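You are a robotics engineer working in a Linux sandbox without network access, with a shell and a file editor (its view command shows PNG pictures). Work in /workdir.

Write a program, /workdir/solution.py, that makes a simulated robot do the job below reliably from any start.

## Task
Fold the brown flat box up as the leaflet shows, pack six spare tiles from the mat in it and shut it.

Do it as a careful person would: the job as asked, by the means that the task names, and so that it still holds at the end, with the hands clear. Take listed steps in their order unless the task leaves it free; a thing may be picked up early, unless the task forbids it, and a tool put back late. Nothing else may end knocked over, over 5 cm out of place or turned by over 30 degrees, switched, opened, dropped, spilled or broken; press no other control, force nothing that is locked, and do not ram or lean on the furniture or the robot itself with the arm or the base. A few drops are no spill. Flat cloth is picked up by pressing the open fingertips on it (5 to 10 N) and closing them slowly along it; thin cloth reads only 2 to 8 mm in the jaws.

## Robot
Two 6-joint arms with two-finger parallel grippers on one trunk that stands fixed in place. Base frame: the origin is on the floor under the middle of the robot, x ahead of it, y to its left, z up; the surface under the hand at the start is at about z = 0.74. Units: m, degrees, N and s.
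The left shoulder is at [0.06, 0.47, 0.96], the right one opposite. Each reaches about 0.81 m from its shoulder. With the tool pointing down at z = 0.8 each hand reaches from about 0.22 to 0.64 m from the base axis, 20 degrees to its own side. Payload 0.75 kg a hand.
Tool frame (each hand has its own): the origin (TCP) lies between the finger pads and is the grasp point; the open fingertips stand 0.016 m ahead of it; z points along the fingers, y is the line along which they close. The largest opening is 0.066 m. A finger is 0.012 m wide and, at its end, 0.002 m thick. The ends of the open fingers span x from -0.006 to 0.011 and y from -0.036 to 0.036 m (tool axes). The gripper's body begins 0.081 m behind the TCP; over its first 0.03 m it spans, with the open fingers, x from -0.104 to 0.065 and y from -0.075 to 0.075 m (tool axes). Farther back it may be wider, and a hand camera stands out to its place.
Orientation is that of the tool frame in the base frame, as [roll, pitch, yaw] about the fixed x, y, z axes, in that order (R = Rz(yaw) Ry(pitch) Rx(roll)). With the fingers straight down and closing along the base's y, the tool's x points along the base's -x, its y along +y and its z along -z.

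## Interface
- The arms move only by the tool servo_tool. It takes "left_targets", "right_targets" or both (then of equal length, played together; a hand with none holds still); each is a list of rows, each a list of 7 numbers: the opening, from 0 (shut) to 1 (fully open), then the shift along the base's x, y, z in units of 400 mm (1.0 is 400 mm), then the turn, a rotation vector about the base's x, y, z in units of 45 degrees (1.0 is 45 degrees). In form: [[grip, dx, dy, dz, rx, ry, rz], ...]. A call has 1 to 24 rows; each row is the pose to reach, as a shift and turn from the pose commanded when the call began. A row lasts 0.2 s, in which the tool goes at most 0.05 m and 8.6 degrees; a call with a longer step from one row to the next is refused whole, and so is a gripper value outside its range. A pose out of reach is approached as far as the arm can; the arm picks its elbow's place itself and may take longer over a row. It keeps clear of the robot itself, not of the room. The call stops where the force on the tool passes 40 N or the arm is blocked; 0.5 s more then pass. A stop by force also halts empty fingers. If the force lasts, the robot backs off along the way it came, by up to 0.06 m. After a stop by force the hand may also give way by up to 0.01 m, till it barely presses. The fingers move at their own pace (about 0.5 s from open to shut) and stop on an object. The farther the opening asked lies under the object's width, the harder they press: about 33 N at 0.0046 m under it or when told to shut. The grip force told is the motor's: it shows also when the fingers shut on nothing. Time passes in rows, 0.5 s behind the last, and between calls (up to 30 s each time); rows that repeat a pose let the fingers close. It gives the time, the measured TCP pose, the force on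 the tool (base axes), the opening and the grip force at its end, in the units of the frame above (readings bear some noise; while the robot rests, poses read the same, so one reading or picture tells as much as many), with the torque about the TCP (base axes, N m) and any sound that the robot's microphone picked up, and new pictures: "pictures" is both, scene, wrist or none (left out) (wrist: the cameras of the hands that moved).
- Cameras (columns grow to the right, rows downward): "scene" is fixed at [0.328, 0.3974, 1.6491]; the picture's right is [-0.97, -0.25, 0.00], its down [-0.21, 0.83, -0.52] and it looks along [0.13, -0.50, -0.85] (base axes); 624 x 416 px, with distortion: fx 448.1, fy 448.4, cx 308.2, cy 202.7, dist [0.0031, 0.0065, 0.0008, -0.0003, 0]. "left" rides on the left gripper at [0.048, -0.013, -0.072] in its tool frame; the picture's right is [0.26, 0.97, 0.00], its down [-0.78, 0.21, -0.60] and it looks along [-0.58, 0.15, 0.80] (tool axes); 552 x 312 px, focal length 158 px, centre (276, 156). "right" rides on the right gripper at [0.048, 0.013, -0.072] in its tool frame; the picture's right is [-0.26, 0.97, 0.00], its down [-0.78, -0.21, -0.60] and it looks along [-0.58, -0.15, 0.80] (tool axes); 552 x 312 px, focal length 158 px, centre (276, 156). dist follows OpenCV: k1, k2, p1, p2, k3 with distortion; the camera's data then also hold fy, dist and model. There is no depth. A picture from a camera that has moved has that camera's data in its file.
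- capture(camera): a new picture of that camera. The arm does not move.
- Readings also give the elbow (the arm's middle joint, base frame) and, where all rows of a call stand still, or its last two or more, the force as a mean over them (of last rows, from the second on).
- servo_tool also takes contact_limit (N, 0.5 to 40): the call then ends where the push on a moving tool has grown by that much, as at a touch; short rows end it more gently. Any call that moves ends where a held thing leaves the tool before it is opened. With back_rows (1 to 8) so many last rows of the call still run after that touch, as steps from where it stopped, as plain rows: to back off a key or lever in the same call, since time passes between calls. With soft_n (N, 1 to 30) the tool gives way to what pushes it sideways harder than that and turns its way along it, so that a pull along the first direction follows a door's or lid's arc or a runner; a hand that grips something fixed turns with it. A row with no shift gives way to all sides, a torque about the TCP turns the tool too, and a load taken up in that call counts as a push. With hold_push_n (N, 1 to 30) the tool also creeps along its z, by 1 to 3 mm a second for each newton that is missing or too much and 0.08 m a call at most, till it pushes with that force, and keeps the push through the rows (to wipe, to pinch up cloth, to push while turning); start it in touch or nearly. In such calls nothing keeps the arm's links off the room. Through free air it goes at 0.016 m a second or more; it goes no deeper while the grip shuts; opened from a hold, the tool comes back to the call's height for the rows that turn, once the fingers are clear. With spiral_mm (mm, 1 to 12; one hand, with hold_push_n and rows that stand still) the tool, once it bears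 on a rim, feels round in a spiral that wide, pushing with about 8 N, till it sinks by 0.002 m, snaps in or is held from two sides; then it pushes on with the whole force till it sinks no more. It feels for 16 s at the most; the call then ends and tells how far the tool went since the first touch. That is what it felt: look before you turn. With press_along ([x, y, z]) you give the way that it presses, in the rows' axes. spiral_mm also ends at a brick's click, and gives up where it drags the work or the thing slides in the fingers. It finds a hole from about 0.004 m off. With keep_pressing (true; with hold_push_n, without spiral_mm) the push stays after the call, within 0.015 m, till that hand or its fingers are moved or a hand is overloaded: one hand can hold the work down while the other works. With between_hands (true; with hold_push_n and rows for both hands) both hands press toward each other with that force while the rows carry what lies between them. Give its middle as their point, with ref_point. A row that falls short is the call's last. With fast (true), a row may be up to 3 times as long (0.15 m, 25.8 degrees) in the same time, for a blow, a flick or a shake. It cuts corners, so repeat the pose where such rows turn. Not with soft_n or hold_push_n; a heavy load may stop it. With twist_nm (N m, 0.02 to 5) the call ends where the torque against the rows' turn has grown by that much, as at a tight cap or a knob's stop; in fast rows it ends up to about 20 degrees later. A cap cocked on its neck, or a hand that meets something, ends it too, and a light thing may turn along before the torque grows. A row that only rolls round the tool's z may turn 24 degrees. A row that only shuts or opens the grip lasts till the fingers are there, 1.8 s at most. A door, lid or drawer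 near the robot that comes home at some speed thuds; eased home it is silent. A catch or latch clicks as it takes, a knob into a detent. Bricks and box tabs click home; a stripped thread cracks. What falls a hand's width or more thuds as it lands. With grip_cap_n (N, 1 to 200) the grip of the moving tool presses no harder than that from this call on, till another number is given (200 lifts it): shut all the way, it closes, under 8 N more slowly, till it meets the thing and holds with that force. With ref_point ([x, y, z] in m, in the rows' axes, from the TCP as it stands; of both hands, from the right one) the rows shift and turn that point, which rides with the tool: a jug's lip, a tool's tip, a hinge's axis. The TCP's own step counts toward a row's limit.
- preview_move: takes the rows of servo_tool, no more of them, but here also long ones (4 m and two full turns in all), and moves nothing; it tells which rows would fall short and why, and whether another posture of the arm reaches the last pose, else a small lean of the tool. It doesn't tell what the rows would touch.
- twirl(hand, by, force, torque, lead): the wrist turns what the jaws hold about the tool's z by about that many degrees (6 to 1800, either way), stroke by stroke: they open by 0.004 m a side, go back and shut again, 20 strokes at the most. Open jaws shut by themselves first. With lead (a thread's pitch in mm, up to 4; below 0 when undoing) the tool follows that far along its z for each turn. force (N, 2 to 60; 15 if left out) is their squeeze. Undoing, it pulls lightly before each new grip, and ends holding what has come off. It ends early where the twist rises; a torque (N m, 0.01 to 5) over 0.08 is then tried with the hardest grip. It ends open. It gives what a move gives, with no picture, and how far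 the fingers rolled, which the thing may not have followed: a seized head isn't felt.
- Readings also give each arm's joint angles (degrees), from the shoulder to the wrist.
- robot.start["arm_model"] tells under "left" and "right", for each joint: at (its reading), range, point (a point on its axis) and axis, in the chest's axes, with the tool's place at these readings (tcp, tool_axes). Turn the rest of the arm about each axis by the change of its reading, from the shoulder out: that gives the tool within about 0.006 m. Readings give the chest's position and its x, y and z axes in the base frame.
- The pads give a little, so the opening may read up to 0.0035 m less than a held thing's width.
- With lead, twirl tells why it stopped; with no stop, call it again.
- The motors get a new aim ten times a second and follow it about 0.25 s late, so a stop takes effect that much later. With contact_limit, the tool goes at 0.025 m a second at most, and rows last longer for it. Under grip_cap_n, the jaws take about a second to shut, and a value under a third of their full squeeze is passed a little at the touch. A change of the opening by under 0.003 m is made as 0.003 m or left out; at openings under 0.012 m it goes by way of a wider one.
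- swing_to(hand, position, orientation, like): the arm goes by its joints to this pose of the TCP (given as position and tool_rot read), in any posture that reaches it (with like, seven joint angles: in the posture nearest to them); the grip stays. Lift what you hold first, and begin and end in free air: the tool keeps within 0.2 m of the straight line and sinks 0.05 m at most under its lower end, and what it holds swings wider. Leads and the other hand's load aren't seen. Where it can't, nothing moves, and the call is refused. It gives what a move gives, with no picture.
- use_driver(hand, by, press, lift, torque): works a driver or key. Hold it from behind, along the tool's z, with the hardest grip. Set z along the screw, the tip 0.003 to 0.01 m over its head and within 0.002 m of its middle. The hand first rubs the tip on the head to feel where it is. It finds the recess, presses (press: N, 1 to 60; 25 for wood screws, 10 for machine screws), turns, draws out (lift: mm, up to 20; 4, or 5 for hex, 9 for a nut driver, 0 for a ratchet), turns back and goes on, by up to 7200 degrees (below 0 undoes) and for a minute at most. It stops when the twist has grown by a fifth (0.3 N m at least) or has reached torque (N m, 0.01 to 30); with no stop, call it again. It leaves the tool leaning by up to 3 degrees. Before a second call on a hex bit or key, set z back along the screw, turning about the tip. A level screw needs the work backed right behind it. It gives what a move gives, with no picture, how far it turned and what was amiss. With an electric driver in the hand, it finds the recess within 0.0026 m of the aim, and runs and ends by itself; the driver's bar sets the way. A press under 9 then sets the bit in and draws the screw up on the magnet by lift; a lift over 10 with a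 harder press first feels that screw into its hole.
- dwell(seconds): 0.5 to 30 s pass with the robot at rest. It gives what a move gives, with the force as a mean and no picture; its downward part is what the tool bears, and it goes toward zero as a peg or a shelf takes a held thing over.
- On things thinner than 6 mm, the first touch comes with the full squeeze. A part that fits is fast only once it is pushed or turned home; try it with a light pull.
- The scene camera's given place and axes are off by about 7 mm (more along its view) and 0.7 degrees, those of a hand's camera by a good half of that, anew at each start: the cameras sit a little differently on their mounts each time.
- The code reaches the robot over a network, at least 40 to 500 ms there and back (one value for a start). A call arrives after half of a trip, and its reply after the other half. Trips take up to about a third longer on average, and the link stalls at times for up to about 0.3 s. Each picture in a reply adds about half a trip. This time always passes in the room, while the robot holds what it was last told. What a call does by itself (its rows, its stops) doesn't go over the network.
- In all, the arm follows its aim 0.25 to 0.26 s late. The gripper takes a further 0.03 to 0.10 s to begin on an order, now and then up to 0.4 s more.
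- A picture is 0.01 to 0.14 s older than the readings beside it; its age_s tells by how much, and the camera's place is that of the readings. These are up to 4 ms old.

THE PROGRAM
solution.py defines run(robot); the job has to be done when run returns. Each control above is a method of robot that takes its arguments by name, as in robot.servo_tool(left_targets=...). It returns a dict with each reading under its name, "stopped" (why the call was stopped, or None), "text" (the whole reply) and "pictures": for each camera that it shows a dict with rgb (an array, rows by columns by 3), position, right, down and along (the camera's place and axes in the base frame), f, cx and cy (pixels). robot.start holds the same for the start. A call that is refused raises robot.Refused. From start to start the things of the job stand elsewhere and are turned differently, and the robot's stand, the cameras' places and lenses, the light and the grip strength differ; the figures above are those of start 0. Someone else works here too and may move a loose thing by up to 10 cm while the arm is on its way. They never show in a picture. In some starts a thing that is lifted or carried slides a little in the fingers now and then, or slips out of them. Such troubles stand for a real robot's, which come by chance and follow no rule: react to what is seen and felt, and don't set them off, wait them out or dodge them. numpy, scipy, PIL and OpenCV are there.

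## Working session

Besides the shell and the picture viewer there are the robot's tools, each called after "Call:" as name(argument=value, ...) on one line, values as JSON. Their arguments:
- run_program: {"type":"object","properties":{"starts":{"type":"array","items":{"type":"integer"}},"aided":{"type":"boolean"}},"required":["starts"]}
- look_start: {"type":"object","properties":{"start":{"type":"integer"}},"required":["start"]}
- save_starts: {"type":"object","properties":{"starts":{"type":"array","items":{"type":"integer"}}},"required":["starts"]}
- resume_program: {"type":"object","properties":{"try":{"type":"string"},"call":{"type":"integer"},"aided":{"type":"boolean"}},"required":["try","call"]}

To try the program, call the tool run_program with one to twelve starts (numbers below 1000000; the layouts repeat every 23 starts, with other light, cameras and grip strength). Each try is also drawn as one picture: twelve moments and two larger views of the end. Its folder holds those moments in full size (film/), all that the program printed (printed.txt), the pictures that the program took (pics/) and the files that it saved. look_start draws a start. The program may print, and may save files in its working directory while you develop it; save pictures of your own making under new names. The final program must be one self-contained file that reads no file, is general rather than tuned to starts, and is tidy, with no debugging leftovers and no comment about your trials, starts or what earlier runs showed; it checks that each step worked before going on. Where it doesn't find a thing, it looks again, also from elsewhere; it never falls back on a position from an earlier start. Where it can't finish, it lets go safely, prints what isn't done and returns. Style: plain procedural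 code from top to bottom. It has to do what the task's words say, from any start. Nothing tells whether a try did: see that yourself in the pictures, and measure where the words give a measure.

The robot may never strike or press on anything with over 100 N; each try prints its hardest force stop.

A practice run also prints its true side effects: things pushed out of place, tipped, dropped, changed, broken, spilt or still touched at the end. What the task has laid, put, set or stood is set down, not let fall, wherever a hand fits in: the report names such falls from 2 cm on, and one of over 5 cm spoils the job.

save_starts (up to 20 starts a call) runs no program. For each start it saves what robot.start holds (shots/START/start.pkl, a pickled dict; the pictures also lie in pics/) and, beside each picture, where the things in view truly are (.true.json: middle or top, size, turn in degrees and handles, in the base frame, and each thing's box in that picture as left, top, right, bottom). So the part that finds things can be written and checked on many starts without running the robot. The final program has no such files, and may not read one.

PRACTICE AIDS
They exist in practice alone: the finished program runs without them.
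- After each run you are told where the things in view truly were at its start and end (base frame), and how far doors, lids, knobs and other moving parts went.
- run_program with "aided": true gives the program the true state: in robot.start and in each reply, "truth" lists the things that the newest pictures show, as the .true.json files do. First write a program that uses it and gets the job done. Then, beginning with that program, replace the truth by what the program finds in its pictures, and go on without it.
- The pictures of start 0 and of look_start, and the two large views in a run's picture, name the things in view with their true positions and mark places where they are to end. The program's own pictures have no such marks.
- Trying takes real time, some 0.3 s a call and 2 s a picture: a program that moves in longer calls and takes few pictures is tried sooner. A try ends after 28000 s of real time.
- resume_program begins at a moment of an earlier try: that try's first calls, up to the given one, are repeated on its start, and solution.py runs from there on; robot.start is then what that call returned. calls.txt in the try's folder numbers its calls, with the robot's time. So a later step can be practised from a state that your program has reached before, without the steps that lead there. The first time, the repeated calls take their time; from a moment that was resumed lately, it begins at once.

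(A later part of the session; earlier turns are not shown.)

```bash
cd /workdir; cat src/a_vis.py src/b_rig.py
```

```text
import cv2
import numpy as np
from scipy.ndimage import gaussian_filter1d
from scipy.spatial.transform import Rotation

MM = 0.001
THICK = 3.0


def turn(vector):
    return Rotation.from_rotvec(np.radians(vector)).as_matrix()


def frame(place=(0, 0, 0), axes=None):
    T = np.eye(4)
    T[:3, 3] = place
    if axes is not None:
        T[:3, :3] = axes
    return T


def apply(T, points):
    return np.asarray(points) @ T[:3, :3].T + T[:3, 3]


def mirrored(half):
    return half + [(-x, y) for x, y in half[::-1]]


# name: parent, hinge point, hinge axis, outline (mm, on the flat blank)
PANELS = {
    'base': (None, None, None, mirrored([(101.5, -74), (101.5, 74)])),
    'front': ('base', (0, -74), (-1, 0), mirrored([(101.5, -117.2), (101.5, -74)])),
    'rim': ('front', (0, -117.2), (-1, 0), mirrored([(97.5, -124), (97.5, -117.2)])),
    'inner': ('rim', (0, -124), (-1, 0), mirrored([(95.5, -165), (97.5, -124)])),
    'back': ('base', (0, 74), (1, 0), mirrored([(101.5, 74), (101.5, 117.3)])),
    'lid': ('back', (0, 117.3), (1, 0), mirrored([(96.9, 117.3), (96.9, 255.3)])),
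    'tuck': ('lid', (0, 255.3), (1, 0), mirrored([(93, 255.3), (81, 289.5)])),
}
for _s, _n in ((1, 'R'), (-1, 'L')):
    for _k, _p, _at, _ax, _o in (
            ('side', 'base', (101.5, 0), (0, -_s), [(101.5, -70.7), (145, -70.7), (145, 70.7), (101.5, 70.7)]),
            ('fear', 'side' + _n, (124, -70.7), (-1, 0), [(104.7, -125), (133, -125), (142, -107), (142, -70.7), (104.7, -70.7)]),
            ('bear', 'side' + _n, (124, 70.7), (1, 0), [(105, 70.7), (143.5, 70.7), (143.5, 101), (133, 120.5), (105, 120.5)]),
            ('wing', 'lid', (96.9, 186), (0, -_s), [(96.9, 123), (105, 126.5), (115, 137), (124.5, 152), (130, 163), (130, 235), (96.9, 249)])):
        PANELS[_k + _n] = (_p, (_s * _at[0], _at[1]), _ax, [(_s * x, y) for x, y in _o][::_s])
NAMES = list(PANELS)


def panel_frames(angles):
    """Each panel's frame in the box frame (mm; origin on the table under the middle of the base)."""
    out = {}
    for name, (parent, at, axis, _) in PANELS.items():
        if parent is None:
            out[name] = frame((0, 0, THICK / 2))
        else:
            R = turn(np.array([*axis, 0.0]) * angles.get(name, 0.0))
            out[name] = out[parent] @ frame(np.array([*at, 0]) - R @ [*at, 0], R)
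    return out


def on_hinge(name, point):
    parent, at, axis, outline = PANELS[name]
    if parent is None:
        return False
    along = np.array(outline) @ axis
    off = (np.array(outline) - at) @ (axis[1], -axis[0])
    span = along[np.abs(off) < 0.1]
    return abs((point - at) @ (axis[1], -axis[0])) < 0.1 and span.min() <= point @ axis <= span.max()


def build_pieces(length=14.0):
    rows = []
    for index, (name, (parent, at, axis, outline)) in enumerate(PANELS.items()):
        corners = np.array(outline, float)
        for a, b in zip(corners, np.roll(corners, -1, 0)):
            size = np.linalg.norm(b - a)
            count = int(round(size / length))
            for k in range(count):
                middle = a + (b - a) * (k + 0.5) / count
                if any(on_hinge(c, middle) for c in PANELS if PANELS[c][0] == name):
                    continue
                way = (b - a) / size
                rows.append([index, on_hinge(name, middle), *middle, *way, 0.4 * size / count])
    return np.array(rows)


PIECES = build_pieces()


def project(picture, local):
    """Pixels of points given in the camera's frame."""
    depth = np.maximum(local[..., 2], 1e-3)
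    x, y = local[..., 0] / depth, local[..., 1] / depth
    if picture.get('dist') is not None:
        k1, k2, p1, p2, k3 = picture['dist']
        r = np.minimum(x * x + y * y, 2.0)
        s = 1 + k1 * r + k2 * r * r + k3 * r ** 3
        x, y = x * s + 2 * p1 * x * y + p2 * (r + 2 * x * x), y * s + p1 * (r + 2 * y * y) + 2 * p2 * x * y
    return np.stack([picture['cx'] + picture['f'] * x, picture['cy'] + picture.get('fy', picture['f']) * y], -1) - 0.5


def camera_frame(picture):
    axes = Rotation.from_matrix(np.c_[picture['right'], picture['down'], picture['along']]).as_matrix()
    return frame(np.array(picture['position']) / MM, axes)


def prepare(picture):
    """Log colours, and where the picture shows something other than the black robot."""
    rgb = picture['rgb'].astype(np.float32)
    soft = cv2.GaussianBlur(rgb, (0, 0), 1.2) + 3
    grey, warmth = soft.mean(2), np.log(soft[..., 0] / soft[..., 2])
    bright = np.percentile(grey, 85)
    dark = (grey < 0.45 * bright) & (warmth < min(np.median(warmth[grey < np.percentile(grey, 12)]), 0.45) + 0.2)
    dark = cv2.dilate(cv2.morphologyEx(dark.astype(np.uint8), cv2.MORPH_OPEN, np.ones((7, 7), np.uint8)), np.ones((7, 7), np.uint8))
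    return np.dstack([np.log(rgb + 10), 1.0 - dark]).astype(np.float32)


def hidden(points, eye, frames):
    """Which points (box frame) lie behind a panel as seen from the eye."""
    out = np.zeros(len(points), bool)
    for name, T in frames.items():
        back = np.linalg.inv(T)
        p, e = apply(back, points), apply(back, eye)
        crossing = (p[:, 2] * e[2] < 0) & (np.abs(p[:, 2]) > 2.2)
        hit = p[:, :2] + (e[:2] - p[:, :2]) * (p[:, 2] / np.where(crossing, p[:, 2] - e[2], 1))[:, None]
        corners = np.array(PANELS[name][3], float)
        ways = np.roll(corners, -1, 0) - corners
        ways /= np.linalg.norm(ways, axis=1)[:, None]
        inside = ways[:, 0] * (hit[:, None, 1] - corners[:, 1]) - ways[:, 1] * (hit[:, None, 0] - corners[:, 0])
        out |= crossing & (inside > -2).all(1)
    return out


def line_evidence(picture, image, view, angles, reach):
    """For each visible piece of a crease or edge: how much the picture looks like it, at offsets across it."""
    frames = panel_frames(angles)
    eye = np.linalg.inv(view)[:3, 3]
    index = PIECES[:, 0].astype(int)
    T = np.array([frames[n] for n in NAMES])[index]
    crease = PIECES[:, 1] > 0
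    zeros = np.zeros(len(PIECES))
    flat = np.c_[PIECES[:, 2:4], zeros]
    middle = np.einsum('nij,nj->ni', T[:, :3, :3], flat) + T[:, :3, 3]
    way = np.einsum('nij,nj->ni', T[:, :3, :2], PIECES[:, 4:6])
    up = T[:, :3, 2]
    outward = np.cross(way, up)
    sight = eye - middle
    distance = np.linalg.norm(sight, axis=1)
    sight /= distance[:, None]
    facing = np.sign((sight * up).sum(1))
    pixels = lambda p: project(picture, apply(view, p))
    centre = pixels(middle)
    along = pixels(middle + way) - centre
    across = along[:, ::-1] * (1, -1) / np.maximum(np.linalg.norm(along, axis=1), 1e-9)[:, None]
    spread = ((pixels(middle + outward) - centre) * across).sum(1)
    across *= np.where(spread < 0, -1, 1)[:, None]
    spread = np.abs(spread)
    rim = np.abs(((pixels(middle + up) - centre) * across).sum(1)) * THICK * ((sight * outward).sum(1) > 0)
    band = ~crease & (rim > 0.8)
    flat[:, 2] = np.where(band, 0, facing * THICK / 2)
    middle = middle + up * flat[:, 2:]
    centre = pixels(middle)
    depth = apply(view, middle)[:, 2]
    height, width = image.shape[:2]
    keep = ((depth > 15) & (centre[:, 0] > 3) & (centre[:, 0] < width - 4) & (centre[:, 1] > 3) & (centre[:, 1] < height - 4)
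            & ~hidden(middle, eye, frames) & (band | (spread > 0.25)))
    step = np.maximum(0.5, 0.5 * picture['f'] / np.maximum(depth, 15))
    half = int(reach / 0.5) + 12
    offsets = np.arange(-half, half + 1)
    grid = (centre[keep, None, None] + along[keep, None, None] * (PIECES[keep, 6, None] * np.linspace(-1, 1, 9))[:, None, :, None]
            + across[keep, None, None] * (step[keep, None] * offsets)[:, :, None, None]).astype(np.float32)
    if not keep.any():
        return None
    strips = cv2.remap(image, grid.reshape(len(grid), -1, 2), None, cv2.INTER_LINEAR).reshape(len(grid), -1, 9, 4).mean(2)
    scores = []
    for strip, is_crease, is_band, px, wide, thick in zip(strips, crease[keep], band[keep], step[keep], spread[keep], rim[keep]):
        grey = strip[:, :3].mean(1)
        if is_crease:
            sigma = max(1.9 * wide, 1.0) / px
            score = gaussian_filter1d(grey, sigma, order=2, truncate=6) * sigma ** 2 / 0.02
        elif is_band:
            sigma = max(0.5 * thick, 0.8) / px
            score = gaussian_filter1d(grey, sigma, order=2, truncate=6) * sigma ** 2 / 0.08
        else:
            sigma = max(0.9 / px, 1.0)
            score = np.linalg.norm(gaussian_filter1d(strip[:, :3], sigma, axis=0, order=1), axis=1) * sigma / 0.08
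        seen = cv2.erode(strip[:, 3:], np.ones((2 * int(2 * sigma) + 1, 1), np.uint8))[:, 0] > 0.99
        score = np.maximum(score, 0)
        scores.append(np.where(seen, score / np.sqrt(1 + score ** 2), np.nan))
    return dict(index=index[keep], flat=flat[keep], centre=centre[keep], across=across[keep], step=step[keep],
                score=np.array(scores), offsets=offsets, crease=crease[keep], band=band[keep])


def piece_offsets(picture, view, angles, found):
    frames = panel_frames(angles)
    T = np.array([view @ frames[n] for n in NAMES])[found['index']]
    local = np.einsum('nij,nj->ni', T[:, :3, :3], found['flat']) + T[:, :3, 3]
    return ((project(picture, local) - found['centre']) * found['across']).sum(1) / found['step']


def fit_lines(picture, image, model, covariance, reach=24.0):
    """The parameters (prior: zero mean, this covariance) at which model(parameters) = (view, angles) suits the picture best."""
    count = len(covariance)
    prior = np.linalg.inv(covariance)
    x = np.zeros(count)
    rng = np.random.default_rng(0)
    for stage, span in enumerate((reach, min(reach, 10.0), 4.0)):
        found = line_evidence(picture, image, *model(x), span)
        if found is None:
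            return None
        steps = 0.02 * np.sqrt(np.diag(covariance))
        J = np.array([piece_offsets(picture, *model(x + e), found) / e.sum() for e in np.diag(steps)]).T
        offsets, seen = found['offsets'], ~np.isnan(found['score'])
        score = np.where(seen, found['score'], 0.15)
        rows = np.arange(len(J))
        tries = np.zeros((1, count))
        for blur in ((7, 5, 3, 2), (4, 2.5, 1.5), (1.5, 1))[stage]:
            smooth = gaussian_filter1d(score, blur, axis=1, mode='constant', cval=0.15)
            smooth = smooth - gaussian_filter1d(score, 3 * blur + 4, axis=1, mode='constant', cval=0.15) * 0.7
            local = np.linalg.inv(prior + J.T @ J / len(J) * count / (2.0 * blur) ** 2)
            if stage == 0 and len(tries) == 1:
                tries = rng.multivariate_normal(-x, 1.5 * covariance, 4000)
            for _ in range(3):
                tries = np.vstack([tries, tries[rng.integers(len(tries), size=1200)]
                                   + rng.multivariate_normal(np.zeros(count), local, 1200) * rng.uniform(0.2, 1, (1200, 1))])
                at = np.clip(np.rint(tries @ J.T).astype(int) - offsets[0], 0, len(offsets) - 1)
                value = smooth[rows, at].sum(1) - 0.12 * np.einsum('ni,ij,nj->n', tries + x, prior, tries + x)
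                tries = tries[np.argsort(-value)[:40 if stage == 0 else 12]]
        dx = tries[0]
        if stage == 2:
            for width in (3, 2.5, 2, 2):
                belief = np.where(seen, score, 0) ** 4 * np.exp(-0.5 * ((offsets - (J @ dx)[:, None]) / width) ** 2)
                mass = belief.sum(1)
                peak = (belief * offsets).sum(1) / (mass + 1e-9)
                weight = mass / (mass + 0.15) / 1.5 ** 2
                information = (J.T * weight) @ J
                dx = np.linalg.solve(prior + information, (J.T * weight) @ peak - prior @ x)
        x = x + dx
    at = np.clip(np.rint(J @ dx).astype(int) - offsets[0], 0, len(offsets) - 1)
    usable = seen[rows, at]
    return dict(x=x, information=information, spread=np.linalg.inv(prior + information), used=int(usable.sum()),
                quality=float(score[rows, at][usable].mean()) if usable.any() else 0.0, found=found, hit=np.where(usable, score[rows, at], np.nan),
                residual=(peak - J @ dx), weight=weight)


# ---------------------------------------------------------------- arms
from types import SimpleNamespace

HANDS = ('left', 'right')
JOINTS = [0, 1, 3, 4, 5, 6]
FULL_GAP = 66.0
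TABLE = 740.0
TIP = np.array([2.8, 0, 16.0])
DOWN = np.diag([-1.0, 1, -1])
# How far the tool trails its command: per joint by friction, by the hand's weight and by chance, then a fixed offset.
TRAIL = {'left': [0.18, 1.35, 0.55, 0.17, 0.22, 0.17, 0, -0.2, -0.1, -0.7, 0, 0] + [0] * 6 + [0, 0, -5, -0.4, 0.9, 0],
         'right': [0.2, 1.05, 0.5, 0.2, 0.25, 0.3, 0, -0.3, -0.1, -0.65, 0, 0] + [0] * 6 + [0, 0, -11, 1.3, 0.9, 0]}
TRAIL_SPREAD = np.array([0.04, 0.15, 0.08, 0.05, 0.05, 0.06, 0, 0.2, 0.2, 0.2, 0.4, 0] + [0.08, 0.2, 0.25, 0.2, 0.2, 0.2] + [1.5, 1.5, 4, 0.3, 0.3, 0.3])
CHANCE = np.arange(12, 18)
PLATFORM = (180.0, 840.0)
HULL = np.array([(x * w, y * h, z) for x in (-1, 1) for y in (-1, 1) for w, h, z in ((5, 36, 16), (22, 56, -25), (22, 62, -70), (35, 75, -100), (40, 40, -190))])
STIFFNESS = np.array([200, 220, 250, 40, 80, 12.0])


def rotvec(R):
    return np.degrees(Rotation.from_matrix(R).as_rotvec())


def unit(v):
    v = np.asarray(v, float)
    return v / np.linalg.norm(v)


def difference(A, B):
    """Shift and turn that take pose B to pose A."""
    return np.r_[A[:3, 3] - B[:3, 3], rotvec(A[:3, :3] @ B[:3, :3].T)]


def moved(T, step):
    step = np.r_[step, 0, 0, 0]
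    return frame(T[:3, 3] + step[:3], turn(step[3:6]) @ T[:3, :3])


def forward(arm, q):
    """The tool's pose, the Jacobian (per radian) and the joints' places."""
    R, t, points, axes = np.eye(3), np.zeros(3), [], []
    for point, axis, spin in zip(arm.points, arm.axes, turn(arm.axes * (q - arm.at)[:, None])):
        points.append(R @ point + t)
        axes.append(R @ axis)
        t, R = t + R @ (point - spin @ point), R @ spin
    T = frame(t, R) @ arm.tool
    points, axes = np.array(points), np.array(axes)
    return T, np.vstack([np.cross(axes, T[:3, 3] - points).T, axes.T]), points


def inverse(arm, T, q, rounds=25):
    """Joint angles near q for this pose, and by how many mm they miss it."""
    weight = np.array([1, 1, 1, 200, 200, 200.0])
    for _ in range(rounds):
        now, J, _ = forward(arm, q)
        miss = difference(T, now) * [1, 1, 1, *np.radians(weight[3:])]
        if np.abs(miss).max() < 0.01:
            break
        J = J * weight[:, None]
        step = np.linalg.solve(J.T @ J + 10 * np.eye(6), J.T @ miss)
        q = np.clip(q + np.degrees(step * min(1, 0.5 / np.abs(step).max())), *arm.limits.T)
    return q, np.linalg.norm(miss)


def posture(arm, T):
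    """Elbow-up joint angles for this pose, and by how many mm they miss it."""
    reach = T[:3, 3] - 190 * T[:3, 2] - arm.points[1]
    swing = np.degrees(np.arctan2(-np.sign(arm.points[1][1]) * reach[1], reach[0]))
    best = None
    for roll in (0, 120, -120):
        q, miss = inverse(arm, T, np.array([swing, 35, 90, 0, 55, roll]), 40)
        miss += max(0, abs(q[3]) - 120)
        if best is None or miss < best[1]:
< truncated lines 320-340 >
...IL_SPREAD[CHANCE])


def true_joints(rig, hand, state=None):
    state = rig.state if state is None else state
    return rig.arms[hand].q + state[SLOT[hand, 'joints']] + state[SLOT[hand, 'play']]


def true_pose(rig, hand, state=None):
    return forward(rig.arms[hand], true_joints(rig, hand, state))[0]


# ---------------------------------------------------------------- what is known about the box and the robot's errors
FOLDS = NAMES[1:]
PLAY = np.array([0.12, 0.15, 0.15, 0.3, 0.35, 0.3])
SLOT = {'box': np.arange(6), 'folds': 6 + np.arange(len(FOLDS))}
for _key in [(_h, _k) for _h in HANDS for _k in ('joints', 'play', 'mount')] + [('scene', 'mount')]:
    SLOT[_key] = max(_v.max() for _v in SLOT.values()) + 1 + np.arange(6)
SLOT.update({_n: 6 + _i for _i, _n in enumerate(FOLDS)})


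def drift(state, cov, slot, kept, spread):
    state[slot] *= kept
    cov[slot] *= kept
    cov[:, slot] *= kept
    cov[slot, slot] += (1 - kept ** 2) * np.square(spread)


def believe(rig, name, value, spread):
    drift(rig.state, rig.cov, SLOT[name], 0.0, spread)
    rig.state[SLOT[name]] = value


def doubt(rig, name, spread):
    rig.cov[SLOT[name], SLOT[name]] += np.square(spread)


def box_pose(rig, state=None):
    b = (rig.state if state is None else state)[SLOT['box']]
    return frame(b[:3], turn([b[3], b[4], 0]) @ turn([0, 0, b[5]]))


def fold_angles(rig):
    return dict(zip(FOLDS, rig.state[SLOT['folds']]))


def set_up(robot):
    start = robot.start
    size = SLOT['scene', 'mount'][-1] + 1
    rig = SimpleNamespace(robot=robot, arms={}, state=np.zeros(size), cov=np.zeros((size, size)), mounts={})
    chest = frame(np.array(start['chest position']) / MM, Rotation.from_matrix(np.array(start['chest axes']).T).as_matrix())
    for hand in HANDS:
        model = start['arm_model'][hand]
        axes = np.array(model['axis'])[JOINTS] @ chest[:3, :3].T
        rig.arms[hand] = SimpleNamespace(
            at=np.array(model['at'])[JOINTS], limits=np.array(model['range'])[JOINTS],
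            points=apply(chest, np.array(model['point'])[JOINTS] / MM), axes=axes / np.linalg.norm(axes, axis=1)[:, None],
            tool=chest @ frame(np.array(model['tcp']) / MM, Rotation.from_matrix(np.array(model['tool_axes']).T).as_matrix()),
            command=read_pose(start, hand), grip=min(FULL_GAP, start[hand + '_finger_gap'] / MM), lag=np.zeros(6),
            trail=np.array(TRAIL[hand], float), trail_cov=np.diag(TRAIL_SPREAD ** 2))
        believe(rig, (hand, 'joints'), 0, [0.6, 0.6, 0.6, 2, 2, 2.5])
        believe(rig, (hand, 'play'), 0, PLAY)
        believe(rig, (hand, 'mount'), 0, [3.5, 3.5, 3.5, 0.3, 0.3, 0.3])
        rig.mounts[hand] = np.linalg.inv(read_pose(start, hand)) @ camera_frame(start['pictures'][hand])
    rig.mounts['scene'] = camera_frame(start['pictures']['scene'])
    believe(rig, ('scene', 'mount'), 0, [7, 7, 12, 0.6, 0.6, 0.6])
    believe(rig, 'folds', 0, 0.01)
    take_reply(rig, start)
    for arm in rig.arms.values():
        arm.aim = arm.q
    return rig


def camera_pose(rig, camera, state=None):
    state = rig.state if state is None else state
    mount = moved(rig.mounts[camera], state[SLOT[camera, 'mount']])
    return mount if camera == 'scene' else true_pose(rig, camera, state) @ mount


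def update(rig, H, x, spread):
    """Take in that H @ state has turned out to be off by x, with this remaining covariance."""
    before = H @ rig.cov @ H.T + 1e-9 * np.eye(len(H))
    gain = np.linalg.solve(before, H @ rig.cov).T
    rig.state += gain @ x
    rig.cov -= gain @ (before - spread) @ gain.T
    rig.cov = (rig.cov + rig.cov.T) / 2


def finger_outline(gap):
    """Points on the outline of the fingers' ends as a hand camera sees them, and the outline's way there."""
    back = np.linspace(2, 26, 9)[:, None]
    edges = [([7.54, gap / 2 + 2.66, 16.2] + back * [0.21, 0.4, -1], [0.21, 0.4, -1]),
             ([-1.91, gap / 2, 16.2] + back * [-0.35, 0.09, -1], [0.35, -0.09, 1]),
             (np.linspace([0, gap / 2, 16.2], [5.5, gap / 2, 16.2], 4), [1, 0, 0])]
    points = np.vstack([p for p, _ in edges])
    ways = np.vstack([np.tile(w, (len(p), 1)) for p, w in edges])
    return np.vstack([points, points * [1, -1, 1]]), np.vstack([ways, ways * [-1, 1, -1]])


def sample(image, pixels):
    grid = pixels.astype(np.float32).reshape(len(pixels), -1, 2)
    return cv2.remap(image, grid, None, cv2.INTER_LINEAR).reshape(pixels.shape[:-1] + image.shape[2:])


def see_fingers(rig, hand, picture):
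    """Finds how the hand camera sits, from the outline of the open fingers."""
    slot = SLOT[hand, 'mount']
    points, ways = finger_outline(rig.arms[hand].gap)
    pixels = lambda x, p=points: project(picture, apply(np.linalg.inv(moved(rig.mounts[hand], rig.state[slot] + x)), p))
    along = pixels(0, points + ways) - pixels(0)
    inward = along[:, ::-1] * [-1, 1] / np.linalg.norm(along, axis=1)[:, None]
    grey = cv2.GaussianBlur(picture['rgb'].astype(np.float32).mean(2), (0, 0), 0.7)
    soft = cv2.GaussianBlur(np.log(grey + 10), (0, 0), 1.3)
    shifts = np.stack(np.meshgrid(np.arange(-25, 26), np.arange(-25, 26)), -1).reshape(-1, 1, 2)
    guesses = [pixels(np.r_[rig.mounts[hand][:3, 2] * d, 0, 0, 0]) + shifts for d in range(-12, 13, 3)]
    values = [np.minimum(sample(soft, g - 2 * inward) - sample(soft, g + 2 * inward), 0.7).mean(1) for g in guesses]
    level, shift = np.unravel_index(np.argmax(values), np.shape(values))
    if values[level][shift] < 0.3:
        return False
    guess, x = guesses[level][shift], np.zeros(6)
    prior = np.linalg.inv(rig.cov[np.ix_(slot, slot)])
    offsets = np.arange(-5, 5.1, 0.25)
    for first in (True, False, False):
        slope = -np.gradient(sample(grey, guess[:, None] + inward[:, None] * offsets[:, None]), axis=1)
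        peak = np.maximum(slope - 0.5 * slope.max(1, keepdims=True), 0)
        edge = guess + inward * ((peak * offsets).sum(1) / (peak.sum(1) + 1e-9))[:, None]
        clear = slope.max(1) > 3
        for k in range(6):
            miss = ((edge - pixels(x)) * inward).sum(1)
            J = np.array([((pixels(x + 0.01 * e) - pixels(x)) * inward).sum(1) / 0.01 for e in np.eye(6)]).T
            weight = clear / 0.4 ** 2 / (1 if first and k == 0 else 1 + (miss / 0.5) ** 2)
            spread = np.linalg.inv(prior + (J.T * weight) @ J)
            x = x + spread @ ((J.T * weight) @ miss - prior @ x)
        guess = pixels(x)
    if (clear & (np.abs(miss) < 0.6)).mean() < 0.7:
        return False
    update(rig, np.eye(len(rig.state))[slot], x, spread)
    return True


def see_box(rig, camera, picture, least=0.35):
    """Fits the box's pose and fold angles to a picture. Returns the fit, or None if the picture does not suit."""
    seen_from = lambda state: np.linalg.inv(box_pose(rig, state)) @ camera_pose(rig, camera, state)
    eye = seen_from(rig.state)
    loose = [name for name in FOLDS if rig.cov[SLOT[name], SLOT[name]] > 0.05]
    H = np.zeros((6 + len(loose), len(rig.state)))
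    own = [SLOT[camera, part] for part in (('mount',) if camera == 'scene' else ('joints', 'play', 'mount'))]
    for k in np.concatenate([SLOT['box']] + own):
        H[:6, k] = difference(seen_from(rig.state + 0.01 * np.eye(len(rig.state))[k]), eye) / 0.01
    for row, name in enumerate(loose):
        H[6 + row, SLOT[name]] = 1
    angles = fold_angles(rig)

    def model(x):
        return np.linalg.inv(moved(eye, x[:6])), {**angles, **{name: angles[name] + d for name, d in zip(loose, x[6:])}}

    fit = fit_lines(picture, prepare(picture), model, H @ rig.cov @ H.T + 1e-6 * np.eye(len(H)))
    if fit is None or fit['used'] < 12 or fit['quality'] < least:
        return None
    update(rig, H, fit['x'], fit['spread'])
    return fit


def look(rig, camera):
    reply = rig.robot.capture(camera=camera)
    return reply['pictures'][camera]


# ---------------------------------------------------------------- motion
def send(rig, rows, **options):
    """Plays rows of (commanded pose, opening in mm) for one or both hands. False if the call was cut short."""
    count = len(next(iter(rows.values())))
    for first in range(0, count, 22):
        targets = {}
        for hand, steps in rows.items():
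            arm = rig.arms[hand]
            part = steps[first:first + 22]
            targets[hand + '_targets'] = [[float(np.clip(gap / FULL_GAP, 0, 1)), *(difference(T, arm.command) / [400, 400, 400, 45, 45, 45]).tolist()]
                                          for T, gap in part]
            arm.command, arm.grip = part[-1]
        reply = rig.robot.servo_tool(**targets, **options)
        take_reply(rig, reply)
        if reply['stopped'] or 'out of reach' in reply['text']:
            for hand, arm in rig.arms.items():
                if hand in rows or reply['stopped']:
                    arm.command, arm.aim = arm.read, arm.q
                    drift(arm.trail, arm.trail_cov, np.arange(18, 24), 0.0, [8, 8, 8, 1.5, 1.5, 1.5])
            return False
    return True


def trail_terms(arm, q):
    T, J, points = forward(arm, q)
    weight = (np.cross(apply(T, (0, 0, -110)) - points, (0, 0, -0.01)) * J[3:].T).sum(1)
    J[:3] = np.radians(J[:3])
    offset = np.eye(6)
    offset[3:, 3:] = T[:3, :3]
    return T, np.hstack([J * arm.lag, J * weight, J, offset])


def bent(T, J, force, at):
    """How far the command has to lie beyond the tool for it to push with this force at this point of it."""
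    torque = np.degrees(J[:3]).T @ force + J[3:].T @ np.cross(T[:3, :3] @ at, force)
    return J @ np.degrees(torque * MM / STIFFNESS)


def learn_trail(arm):
    """After a move through free air: learns from how far the tool came to rest off its command."""
    T, H = trail_terms(arm, arm.q)
    J = H[:, CHANCE]
    noise = 0.05 + np.where(arm.change * arm.lag > 0.1, 0, 0.25 * arm.trail[:6])
    gain = np.linalg.solve(H @ arm.trail_cov @ H.T + (J * noise ** 2) @ J.T + 0.01 * np.eye(6), H @ arm.trail_cov).T
    arm.trail = arm.trail + gain @ (difference(arm.command, T) - H @ arm.trail)
    arm.trail_cov = arm.trail_cov - gain @ H @ arm.trail_cov + np.diag(np.isin(np.arange(24), CHANCE) * 0.04 ** 2)
    arm.aim = arm.q


def play(rig, paths, rest=0, push={}, **options):
    """Plays rows of (motor angles to reach, opening), commanding ahead by each joint's friction and sag."""
    rows = {}
    for hand, path in paths.items():
        arm = rig.arms[hand]
        rows[hand] = []
        for q, gap in path:
            arm.lag = np.clip(arm.lag + (q - arm.aim) / 0.08, -1, 1)
            arm.aim = q
            T, H = trail_terms(arm, q)
            ahead = H @ arm.trail
            if hand in push:
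                force, at = push[hand]
                give = bent(T, H[:, CHANCE], unit(force), at)
                parts = unit(force) @ H[:3, CHANCE] * arm.trail[:6]
                ahead += give * (np.linalg.norm(force) + (np.abs(parts).sum() - parts @ arm.lag) / (give[:3] @ unit(force)))
            rows[hand].append((moved(T, ahead), gap))
    count = len(rows[hand])
    fine = {hand: [] for hand in rows}
    for k in range(count):
        last = {hand: fine[hand][-1] if k else (rig.arms[hand].command, rig.arms[hand].grip) for hand in rows}
        steps = {hand: difference(rows[hand][k][0], last[hand][0]) for hand in rows}
        parts = int(max(np.ceil(max(np.linalg.norm(d[:3]) / 48, np.linalg.norm(d[3:]) / 8.4, 1)) for d in steps.values()))
        for hand in rows:
            fine[hand] += [(moved(last[hand][0], steps[hand] * (j + 1) / parts), rows[hand][k][1]) for j in range(parts)]
    return send(rig, {hand: steps + steps[-1:] * rest for hand, steps in fine.items()}, **options)


def joint_error(rig, hand):
    return true_joints(rig, hand) - rig.arms[hand].q


def aimed_pose(rig, hand):
    return forward(rig.arms[hand], rig.arms[hand].aim + joint_error(rig, hand))[0]


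def glide(rig, keys, pace=(15, 5), **options):
    """Moves the hands on straight lines through keys: for each hand a list of (true pose, opening or None)."""
    now = {hand: (aimed_pose(rig, hand), rig.arms[hand].grip, rig.arms[hand].aim + joint_error(rig, hand)) for hand in keys}
    paths = {hand: [] for hand in keys}
    for k in range(len(next(iter(keys.values())))):
        steps = {hand: difference(keys[hand][k][0], now[hand][0]) for hand in keys}
        count = int(max(np.ceil(max(np.linalg.norm(d[:3]) / pace[0], np.linalg.norm(d[3:]) / pace[1], 1)) for d in steps.values()))
        for hand in keys:
            (T, gap, q), (goal, new_gap) = now[hand], keys[hand][k]
            new_gap = gap if new_gap is None else new_gap
            for j in range(1, count + 1):
                q, miss = inverse(rig.arms[hand], moved(T, steps[hand] * j / count), q)
                if miss > 2:
                    print('out of reach', hand, q.round(), miss)
                paths[hand].append((q - joint_error(rig, hand), gap + (new_gap - gap) * j / count))
            now[hand] = goal, new_gap, q
    return play(rig, paths, **options)


def go(rig, hand, T, gap=None, **options):
    return glide(rig, {hand: [(T, gap)]}, **options)


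def swing(rig, hand, T, gap=None):
    """Moves through free air by the joints."""
    arm = rig.arms[hand]
    goal, miss = posture(arm, T)
    if miss > 2:
        print('out of reach', hand, goal.round(), miss)
    goal = goal - joint_error(rig, hand)
    count = int(max(2, np.ceil(np.abs((goal - arm.aim) / [4, 4, 4, 6, 6, 7]).max())))
    return play(rig, {hand: [(arm.aim + (goal - arm.aim) * k / count, arm.grip if gap is None else gap) for k in range(1, count + 1)]})


def settle(rig, hand, T, within=1.2, rounds=3):
    """In free air: corrects the command till the tool is truly at this pose."""
    arm = rig.arms[hand]
    for _ in range(rounds):
        learn_trail(arm)
        miss = difference(T, true_pose(rig, hand))
        if np.linalg.norm(miss[:3]) < within and np.linalg.norm(miss[3:]) < 0.6 * within:
            break
        go(rig, hand, T)


def strain(arm, poses, q=None):
    """How ill a path suits the arm: 0 is easy, 1 is barely possible."""
    q, miss = posture(arm, poses[0]) if q is None else inverse(arm, poses[0], q)
    worst = miss
    for A, B in zip(poses[:1] + poses, poses):
        step = difference(B, A)
        count = int(max(np.linalg.norm(step[:3]) / 40, np.linalg.norm(step[3:]) / 10)) + 1
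        for k in range(1, count + 1):
            if worst > 3:
                return worst
            T = moved(A, step * k / count)
            new, miss = inverse(arm, T, q)
            hull = apply(T, HULL)
            miss = max(miss, 1 + np.minimum(PLATFORM[0] - hull[:, 0], PLATFORM[1] - hull[:, 2]).max() / 15)
            room = np.minimum(new - arm.limits[:, 0], arm.limits[:, 1] - new)
            whirl = np.abs(new - q)[3:].max() / max(np.linalg.norm(step[3:]) / count, np.linalg.norm(step[:3]) / count / 4, 1)
            worst, q = max(worst, miss, (6 / (room + 0.1)).max(), whirl / 5), new
    return worst
```

```bash
cd /workdir; cat src/c_job.py src/dev.py
```

```text
# ---------------------------------------------------------------- poses and looks
CAMERA_SIDE = (1, -1)


class Unfinished(Exception):
    pass


def tool_pose(point, z, y, at=TIP):
    z = unit(z)
    y = unit(np.asarray(y, float) - z * (z @ y))
    R = np.c_[np.cross(y, z), y, z]
    return frame(np.asarray(point, float) - R @ at, R)


def hinge_frame(rig, name):
    """Origin on the middle of the hinge, x along the flap as it lies flat, z up from the panel that carries it."""
    parent, at, axis, _ = PANELS[name]
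    out = np.array([-axis[1], axis[0], 0.0])
    return box_pose(rig) @ panel_frames(fold_angles(rig))[parent] @ frame([*at, 0], np.c_[out, np.cross([0, 0, 1], out), [0, 0, 1]])


def across(x, z, axis, flip, gap=0, y=0, skew=0):
    """A hand that closes across a hinge, in the hinge's frame: inner fingertip at x, y, z; at axis 90 upright, over 90 leaning inward."""
    a = np.radians(axis)
    closing = flip * np.array([-np.sin(a), 0, np.cos(a)])
    return tool_pose([x, y, z], turn(closing * flip * skew) @ [-np.cos(a), 0, -np.sin(a)], closing, TIP + [0, flip * gap / 2, 0])


def fingertip(rig, hand, side=0):
    return apply(true_pose(rig, hand), TIP + [0, side * rig.arms[hand].gap / 2, 0])


def angle_of(rig, name):
    return rig.state[SLOT[name]]


def set_after(angle):
    """Where a crease comes to rest after it has been bent this far."""
    return 0.585 * max(0, min(angle, 118) - 11.6)


def inspect(rig, hand, shift=3, twist=1.5, **folds):
    """Looks at the box, which may have moved by about this much, with the hand's camera; failing that, with the others too."""
    doubt(rig, 'box', [shift, shift, 0, 0, 0, twist])
    for name, spread in folds.items():
        doubt(rig, name, spread)
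    for camera in (hand, 'scene', hand):
        if observe(rig, camera) and camera == hand:
            return
        doubt(rig, 'box', [2 * shift, 2 * shift, 0, 0, 0, 2 * twist])
    raise Unfinished('the box was lost from sight')


def travel(rig, hand, T, gap=None, clear=75):
    """Goes to a pose by way of free air above the work."""
    now = aimed_pose(rig, hand)
    rise = [max(0, TABLE + clear - apply(P, [TIP + [0, 33, 0], TIP - [0, 33, 0]])[:, 2].min()) for P in (now, T)]
    if rise[0] > 3:
        go(rig, hand, moved(now, [0, 0, rise[0]]), pace=(25, 5))
    swing(rig, hand, moved(T, [0, 0, rise[1]]), gap)
    if rise[1] > 3:
        learn_trail(rig.arms[hand])
        go(rig, hand, T)
    settle(rig, hand, T, rounds=2)


def place(rig, hand, T, gap=None):
    go(rig, hand, T, gap)
    settle(rig, hand, T, rounds=2)


def easiest(rig, hand, options, path):
    return min(options, key=lambda option: strain(rig.arms[hand], path(option)))


# ---------------------------------------------------------------- sliding the box
def carry_along(rig, before, after):
    """The box has gone along with a hand."""
    B = after @ np.linalg.inv(before) @ box_pose(rig)
    slot = SLOT['box']
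    rig.state[slot[:2]] = B[:2, 3]
    rig.state[slot[5]] += rotvec(after[:3, :3] @ before[:3, :3].T)[2]


def flat_pose(spot):
    return frame([spot[0], spot[1], TABLE], turn([0, 0, spot[2]]))


def way_to(rig, goal):
    now = rig.state[SLOT['box']][[0, 1, 5]]
    way = np.array(goal, float) - now
    way[2] = (way[2] + 180) % 360 - 180
    return now, way


def drag_box(rig, goal):
    """Presses two fingertips on the base and drags the blank, unturned, till its middle is at goal."""
    for _ in range(4):
        now, way = way_to(rig, [*goal, 0])
        if np.linalg.norm(way[:2]) < 10:
            return
        grip = easiest(rig, 'right', [tool_pose([0, 0, THICK], [0, 0, -1], turn([0, 0, a]) @ [1, 0, 0]) for a in range(0, 360, 90)],
                       lambda G: [box_pose(rig) @ G, moved(box_pose(rig) @ G, [*way[:2], 0])])
        travel(rig, 'right', moved(box_pose(rig) @ grip, [0, 0, 70]), 66)
        inspect(rig, 'right')
        start, push = box_pose(rig) @ grip, {'right': ([0, 0, -10], TIP)}
        place(rig, 'right', moved(start, [0, 0, 6]))
        go(rig, 'right', start, push=push, rest=1)
        before, end = true_pose(rig, 'right'), moved(start, [*way_to(rig, [*goal, 0])[1][:2], 0])
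        go(rig, 'right', end, pace=(10, 4), push=push)
        carry_along(rig, before, true_pose(rig, 'right'))
        go(rig, 'right', moved(end, [0, 0, 70]))
        inspect(rig, 'right', 3 + 0.05 * np.linalg.norm(way[:2]), 3)
        note(rig, 'right', 'dragged')
    raise Unfinished('the blank would not slide to its place')


def move_box(rig, goal, side='sideR', via=()):
    """Pinches a raised side and slides the box to goal: x, y and yaw."""
    for _ in range(3):
        now, way = way_to(rig, goal)
        if np.linalg.norm(way[:2]) < 10 and abs(way[2]) < 4:
            return
        spots = [now + way_to(rig, spot)[1] for spot in (*via, goal)]
        grip = easiest(rig, 'right', [tool_pose([*PANELS[side][1], 15], [0, 0, -1], [flip, 0, 0]) for flip in CAMERA_SIDE],
                       lambda G: [flat_pose(spot) @ G for spot in (now, *spots)])
        travel(rig, 'right', moved(box_pose(rig) @ grip, [0, 0, 55]), 62)
        inspect(rig, 'right')
        place(rig, 'right', box_pose(rig) @ grip)
        glide(rig, {'right': [(box_pose(rig) @ grip, gap) for gap in (45, 30, 15, 0)]}, rest=2, grip_cap_n=20)
        before, spots = true_pose(rig, 'right'), [way_to(rig, goal)[0]] + spots
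        path = [a + (b - a) * part for a, b in zip(spots, spots[1:]) for part in np.linspace(0, 1, 2 + int(abs(b[2] - a[2]) / 15))[1:]]
        glide(rig, {'right': [(flat_pose(spot) @ grip, 0) for spot in path]}, pace=(10, 4))
        carry_along(rig, before, true_pose(rig, 'right'))
        end = flat_pose(path[-1]) @ grip
        glide(rig, {'right': [(end, 20), (end, 40), (end, 62), (end, 62), (moved(end, [0, 0, 55]), 62)]})
        inspect(rig, 'right', 5, 4, **{side: 3})
        note(rig, 'right', 'moved')
        via = ()
    raise Unfinished('the box would not slide to its place')


# ---------------------------------------------------------------- creases
def lever(rig, hinge, stance, keys, pace=(5, 3), **options):
    """With the right hand's inner fingertip pressing, goes through keys of (inset, axis, expected gap, opening asked)."""
    flip, skew = stance
    poses = [(hinge @ across(-inset, 1.5, axis, flip, gap, skew=skew * max(0, axis - 95) / 37), asked) for inset, axis, gap, asked in keys]
    return glide(rig, {'right': poses}, pace=pace, rest=1, push={'right': ([0, 0, -8], TIP + [0, flip * rig.arms['right'].gap / 2, 0])}, **options)


def crease_flap(rig, name, length, inset=8, wanted=52, top=130):
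    """With one fingertip inside a hinge and the other at the flap's edge, levers the flap up, stroke by stroke,
    till the jaws can shut on it and bend it past upright."""
    arm, home = rig.arms['right'], hinge_frame(rig, name)
    stance = easiest(rig, 'right', [(flip, skew) for skew in (0, 20, -20) for flip in CAMERA_SIDE],
                     lambda s: [home @ across(-inset, 0, axis, s[0], 40, skew=s[1] * (axis - 95) / 37) for axis in (95, top)])
    wide = min(FULL_GAP, length + inset + 8)
    pose = lambda z, axis=90: hinge_frame(rig, name) @ across(-inset, z, axis, stance[0], wide)
    travel(rig, 'right', pose(70), wide)
    inspect(rig, 'right')
    for _ in range(9):
        angle = angle_of(rig, name)
        if angle > wanted:
            return
        axis = 86.5 if angle < 7 else 90
        place(rig, 'right', pose(20, axis), wide)
        inspect(rig, 'right', 1, 0.5)
        place(rig, 'right', pose(7, axis))
        hinge, span = hinge_frame(rig, name), length * np.cos(np.radians(angle)) + inset
        lever(rig, hinge, stance, [(inset, axis, wide, wide)], grip_cap_n=10)
        lever(rig, hinge, stance, [(inset, axis, span, span - 8), (inset, axis, span, 0)])
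        note(rig, 'right', 'shut')
        if arm.gap < 0.7 * span:
            lever(rig, hinge, stance, [(inset, 90, inset + 2, 0), (inset, 126, inset, 0)])
        else:
            lever(rig, hinge, stance, [(inset, axis + 6, span, 0)], pace=(5, 0.7 if angle < 7 else 2), grip_cap_n=7)
            lever(rig, hinge, stance, [(inset, 110, span - 2, 0), (inset, top, span - 6, 0)])
        note(rig, 'right', 'top')
        reached = 0 if arm.gap < 1 else 116 if arm.gap < 0.45 * span else top - 2 - np.degrees(np.arcsin(min(1, (arm.gap + 1) / (length + 1))))
        lever(rig, hinge, stance, [(inset, 128, arm.gap, arm.gap), (inset, 122, wide, wide), (inset, 100, wide, wide)], pace=(4, 4))
        lever(rig, home, stance, [(inset / 2, 92, wide, wide)])
        before, believed = fingertip(rig, 'right', stance[0]), apply(hinge, [-inset / 2, 0, 0])
        rig.state[SLOT['box'][:2]] += (before - believed)[:2]
        go(rig, 'right', pose(50))
        believe(rig, name, max(angle, set_after(reached)), 10)
        inspect(rig, 'right', 4, 3, **({'rim': 6} if name == 'inner' else {}))
        note(rig, 'right', 'rest')
    raise Unfinished('the %s would not take a crease' % name)


def crease_ear(rig, name):
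    """Pinches an ear from above and rolls it in round its hinge."""
    sx, sy = (1 if name[-1] == 'R' else -1), (1 if name[0] == 'b' else -1)
    side = PANELS[name][0]
    pose = lambda roll, z, flip: (box_pose(rig) @ frame([sx * 101.5, sy * 70.7, z], turn([0, 0, sx * sy * roll]))
                                  @ tool_pose([0, sy * 26, 0], [0, 0, -1], [flip, 0, 0]))
    flip = easiest(rig, 'right', CAMERA_SIDE, lambda f: [pose(roll, 15, f) for roll in (0, 60, 122)])
    for _ in range(3):
        start = 0.8 * max(0, angle_of(rig, name))
        travel(rig, 'right', pose(start, 70, flip), 62)
        inspect(rig, 'right')
        place(rig, 'right', pose(start, 15, flip))
        glide(rig, {'right': [(pose(start, 15, flip), gap) for gap in (45, 30, 15, 0)]}, rest=2, grip_cap_n=15)
        note(rig, 'right', 'pinched')
        glide(rig, {'right': [(pose(roll, 14, flip), 0) for roll in np.linspace(start, 122, 9)[1:]]}, pace=(10, 7), rest=1)
        note(rig, 'right', 'rolled')
        glide(rig, {'right': [(pose(roll, 15, flip), gap) for roll, gap in ((100, 0), (80, 0), (62, 0), (62, 25), (62, 55))]}, pace=(10, 7), rest=1)
        go(rig, 'right', pose(62, 75, flip))
        believe(rig, name, 58, 10)
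        inspect(rig, 'right', 5, 3, **{side: 3})
        note(rig, 'right', 'rest')
        if angle_of(rig, name) > 48:
            return
    raise Unfinished('an ear would not take a crease')


# ---------------------------------------------------------------- the front wall
def hold_base(rig, spot=(15, 35)):
    """The right hand presses on the base, leaning away from the front."""
    grip = easiest(rig, 'right', [tool_pose([*spot, THICK], [0, -0.25, -1], [flip, 0, 0]) for flip in CAMERA_SIDE], lambda G: [box_pose(rig) @ G])
    travel(rig, 'right', moved(box_pose(rig) @ grip, [0, 0, 65]), 20)
    place(rig, 'right', moved(box_pose(rig) @ grip, [0, 0, 6]))
    go(rig, 'right', box_pose(rig) @ grip, push={'right': ([0, 0, -10], TIP)}, rest=1)


# ---- dev
import pickle
np.set_printoptions(precision=1,suppress=True,linewidth=170)
LOG=[]; RESUME=None
SHORT={'right side':'sideR','left side':'sideL','right front ear':'fearR','left front ear':'fearL','right back ear':'bearR','left back ear':'bearL','front wall':'front','wall top':'rim','inner wall':'inner','back wall':'back','lid':'lid','lid flap':'tuck','right lid wing':'wingR','left lid wing':'wingL'}
def truth(rig):
    T={t['name'].replace('brown flat box','').strip():t for t in rig.reply.get('truth',[])}
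    return T.get(''),{SHORT.get(k,k):t['now'] for k,t in T.items() if 'now' in t}
def cheat(rig,s=2):
    b,a=truth(rig)
    believe(rig,'box',[b['centre'][0]*1000,b['centre'][1]*1000,740,0,0,b['yaw']],[s,s,.2,.03,.03,s/3])
def tipof(rig,h,s=0):
    return apply(np.linalg.inv(box_pose(rig))@true_pose(rig,h),TIP+[0,s*rig.arms[h].gap/2,0])
def show(rig,h,tag=''):
    b,a=truth(rig); r=rig.reply
    print(rig.robot.n,tag,'F',rig.arms[h].force@box_pose(rig)[:3,:3],'gap %.1f/%.0f'%(rig.arms[h].gap,r[h+'_grasp_force']),'tips',tipof(rig,h,1),tipof(rig,h,-1),
          ' '.join('%s=%.0f'%(k,v) for k,v in a.items() if abs(v)>.6),
          ('box',(np.array(b['centre'])*1000-rig.state[:3]).round().tolist(),round((b['yaw']-rig.state[5]+180)%360-180),b['tilt']) if b else '')
class Spy:
    def __init__(s,robot): s.r=robot; s.start=robot.start; s.n=0; s.Refused=robot.Refused; s.rig=None
    def __getattr__(s,name):
        def f(**k):
            r=getattr(s.r,name)(**k); s.n+=1
            ex=[l for l in r['text'].split('\n') if not l.startswith(('left_','right_','chest','t:','left joints','right joints','stops so'))]
            if ex and name!='capture': print('  call',s.n,' | '.join(ex)[:260])
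            g=s.rig
            LOG.append(dict(n=s.n,name=name,k=k,r=r,state=g.state.copy(),cov=g.cov.astype(np.float32) if r.get('pictures') else None,arms={h:dict(command=a.command,aim=a.aim,lag=a.lag,trail=a.trail.copy(),grip=a.grip) for h,a in g.arms.items()}))
            return r
        return f
def observe(rig,cam,least=.35):
    p=look(rig,cam); rig.reply={**rig.reply,'truth':LOG[-1]['r'].get('truth',[])}; f=see_box(rig,cam,p,least); LOG[-1]['after']=rig.state.copy(); LOG[-1]['fit']=f and (f['used'],f['quality'])
    LOG[-1]['truth']=truth(rig)
    if FIX:
        b,a=truth(rig)
        for k,v in a.items():
            if k in SLOT and abs(v-rig.state[SLOT[k]])>7 and rig.cov[SLOT[k],SLOT[k]]>.05: print('   FIX',rig.robot.n,k,round(v),round(rig.state[SLOT[k]])); believe(rig,k,v,3)
        if b and (np.linalg.norm(np.array(b['centre'][:2])*1000-rig.state[:2])>12 or abs((b['yaw']-rig.state[5]+180)%360-180)>5): print('   FIX box',rig.robot.n); cheat(rig); return True
    return f
FIX=True
def run(robot):
    spy=Spy(robot)
    if RESUME:
        import glob
        rig=pickle.load(open(glob.glob('/workdir/runs/%s*/mark%d.pkl'%RESUME)[0],'rb')); rig.robot=spy; spy.n=RESUME[1]
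    else: rig=set_up(spy)
    spy.rig=rig
    try: experiment(rig)
    except Unfinished as e: print('UNFINISHED',e)
    finally: mark(rig,'end'); pickle.dump((robot.start,LOG,rig.state,rig.cov),open('log.pkl','wb'))
def lean(azim,tilt,roll=0): return turn([0,0,azim])@turn([0,-tilt,0])@DOWN@turn([0,0,roll])
def pose(point,z,y,at=TIP):
    z=unit(z); y=unit(np.asarray(y,float)-z*(z@y)); R=np.c_[np.cross(y,z),y,z]
    return frame(np.asarray(point,float)-R@at,R)
def hinge(rig,name):
    """frame: origin on the hinge's middle, x out along the flap when flat, z up, in the world"""
    parent,at,axis,_=PANELS[name]; out=np.array([-axis[1],axis[0],0.])
    return box_pose(rig)@panel_frames(fold_angles(rig))[parent]@frame([*at,0],np.c_[out,np.cross([0,0,1],out),[0,0,1]])
def hp(x,z,axis,flip,gap=0,y=0):
    """hand in hinge frame; axis = angle of the hand's back from the flat flap's direction; tip at gap/2 toward the inside"""
    a=np.radians(axis); return pose([x,y,z],[-np.cos(a),0,-np.sin(a)],flip*np.array([-np.sin(a),0,np.cos(a)]),TIP+[0,flip*gap/2,0])
def mark(rig,tag=''):
    r=rig.robot; rig.robot=None; pickle.dump(rig,open('mark%d.pkl'%r.n,'wb')); rig.robot=r; tag is None or print('MARK',r.n,tag)
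def note(rig,h,tag=''):
    b,a=truth(rig); r=rig.reply; e=fold_angles(rig)
    print(rig.robot.n,'t%.0f'%r['t'],tag,'F',(rig.arms[h].force@box_pose(rig)[:3,:3]).round().astype(int),'gap %.1f/%.0f'%(rig.arms[h].gap,r[h+'_grasp_force']),'tip',tipof(rig,h).round().astype(int),
          ' '.join('%s=%.0f(%.0f)'%(k,v,e[k]) for k,v in a.items() if k in e and (abs(v)>1.5 or abs(e[k])>3) and (abs(v-SEEN.get(k,(0,0))[0])>2 or abs(e[k]-SEEN.get(k,(0,0))[1])>2)),
          'box%s%+d t%s'%((np.array(b['centre'][:2])*1000-rig.state[:2]).round().astype(int),round((b['yaw']-rig.state[5]+180)%360-180),b['tilt']) if b else '')
    mark(rig,None); SEEN.update({k:(v,e[k]) for k,v in a.items() if k in e})
SEEN={}
def begin(rig):
    cheat(rig)
    for k in HANDS: see_fingers(rig,k,rig.robot.start['pictures'][k])
    swing(rig,'left',frame([300,300,1000],DOWN))
```

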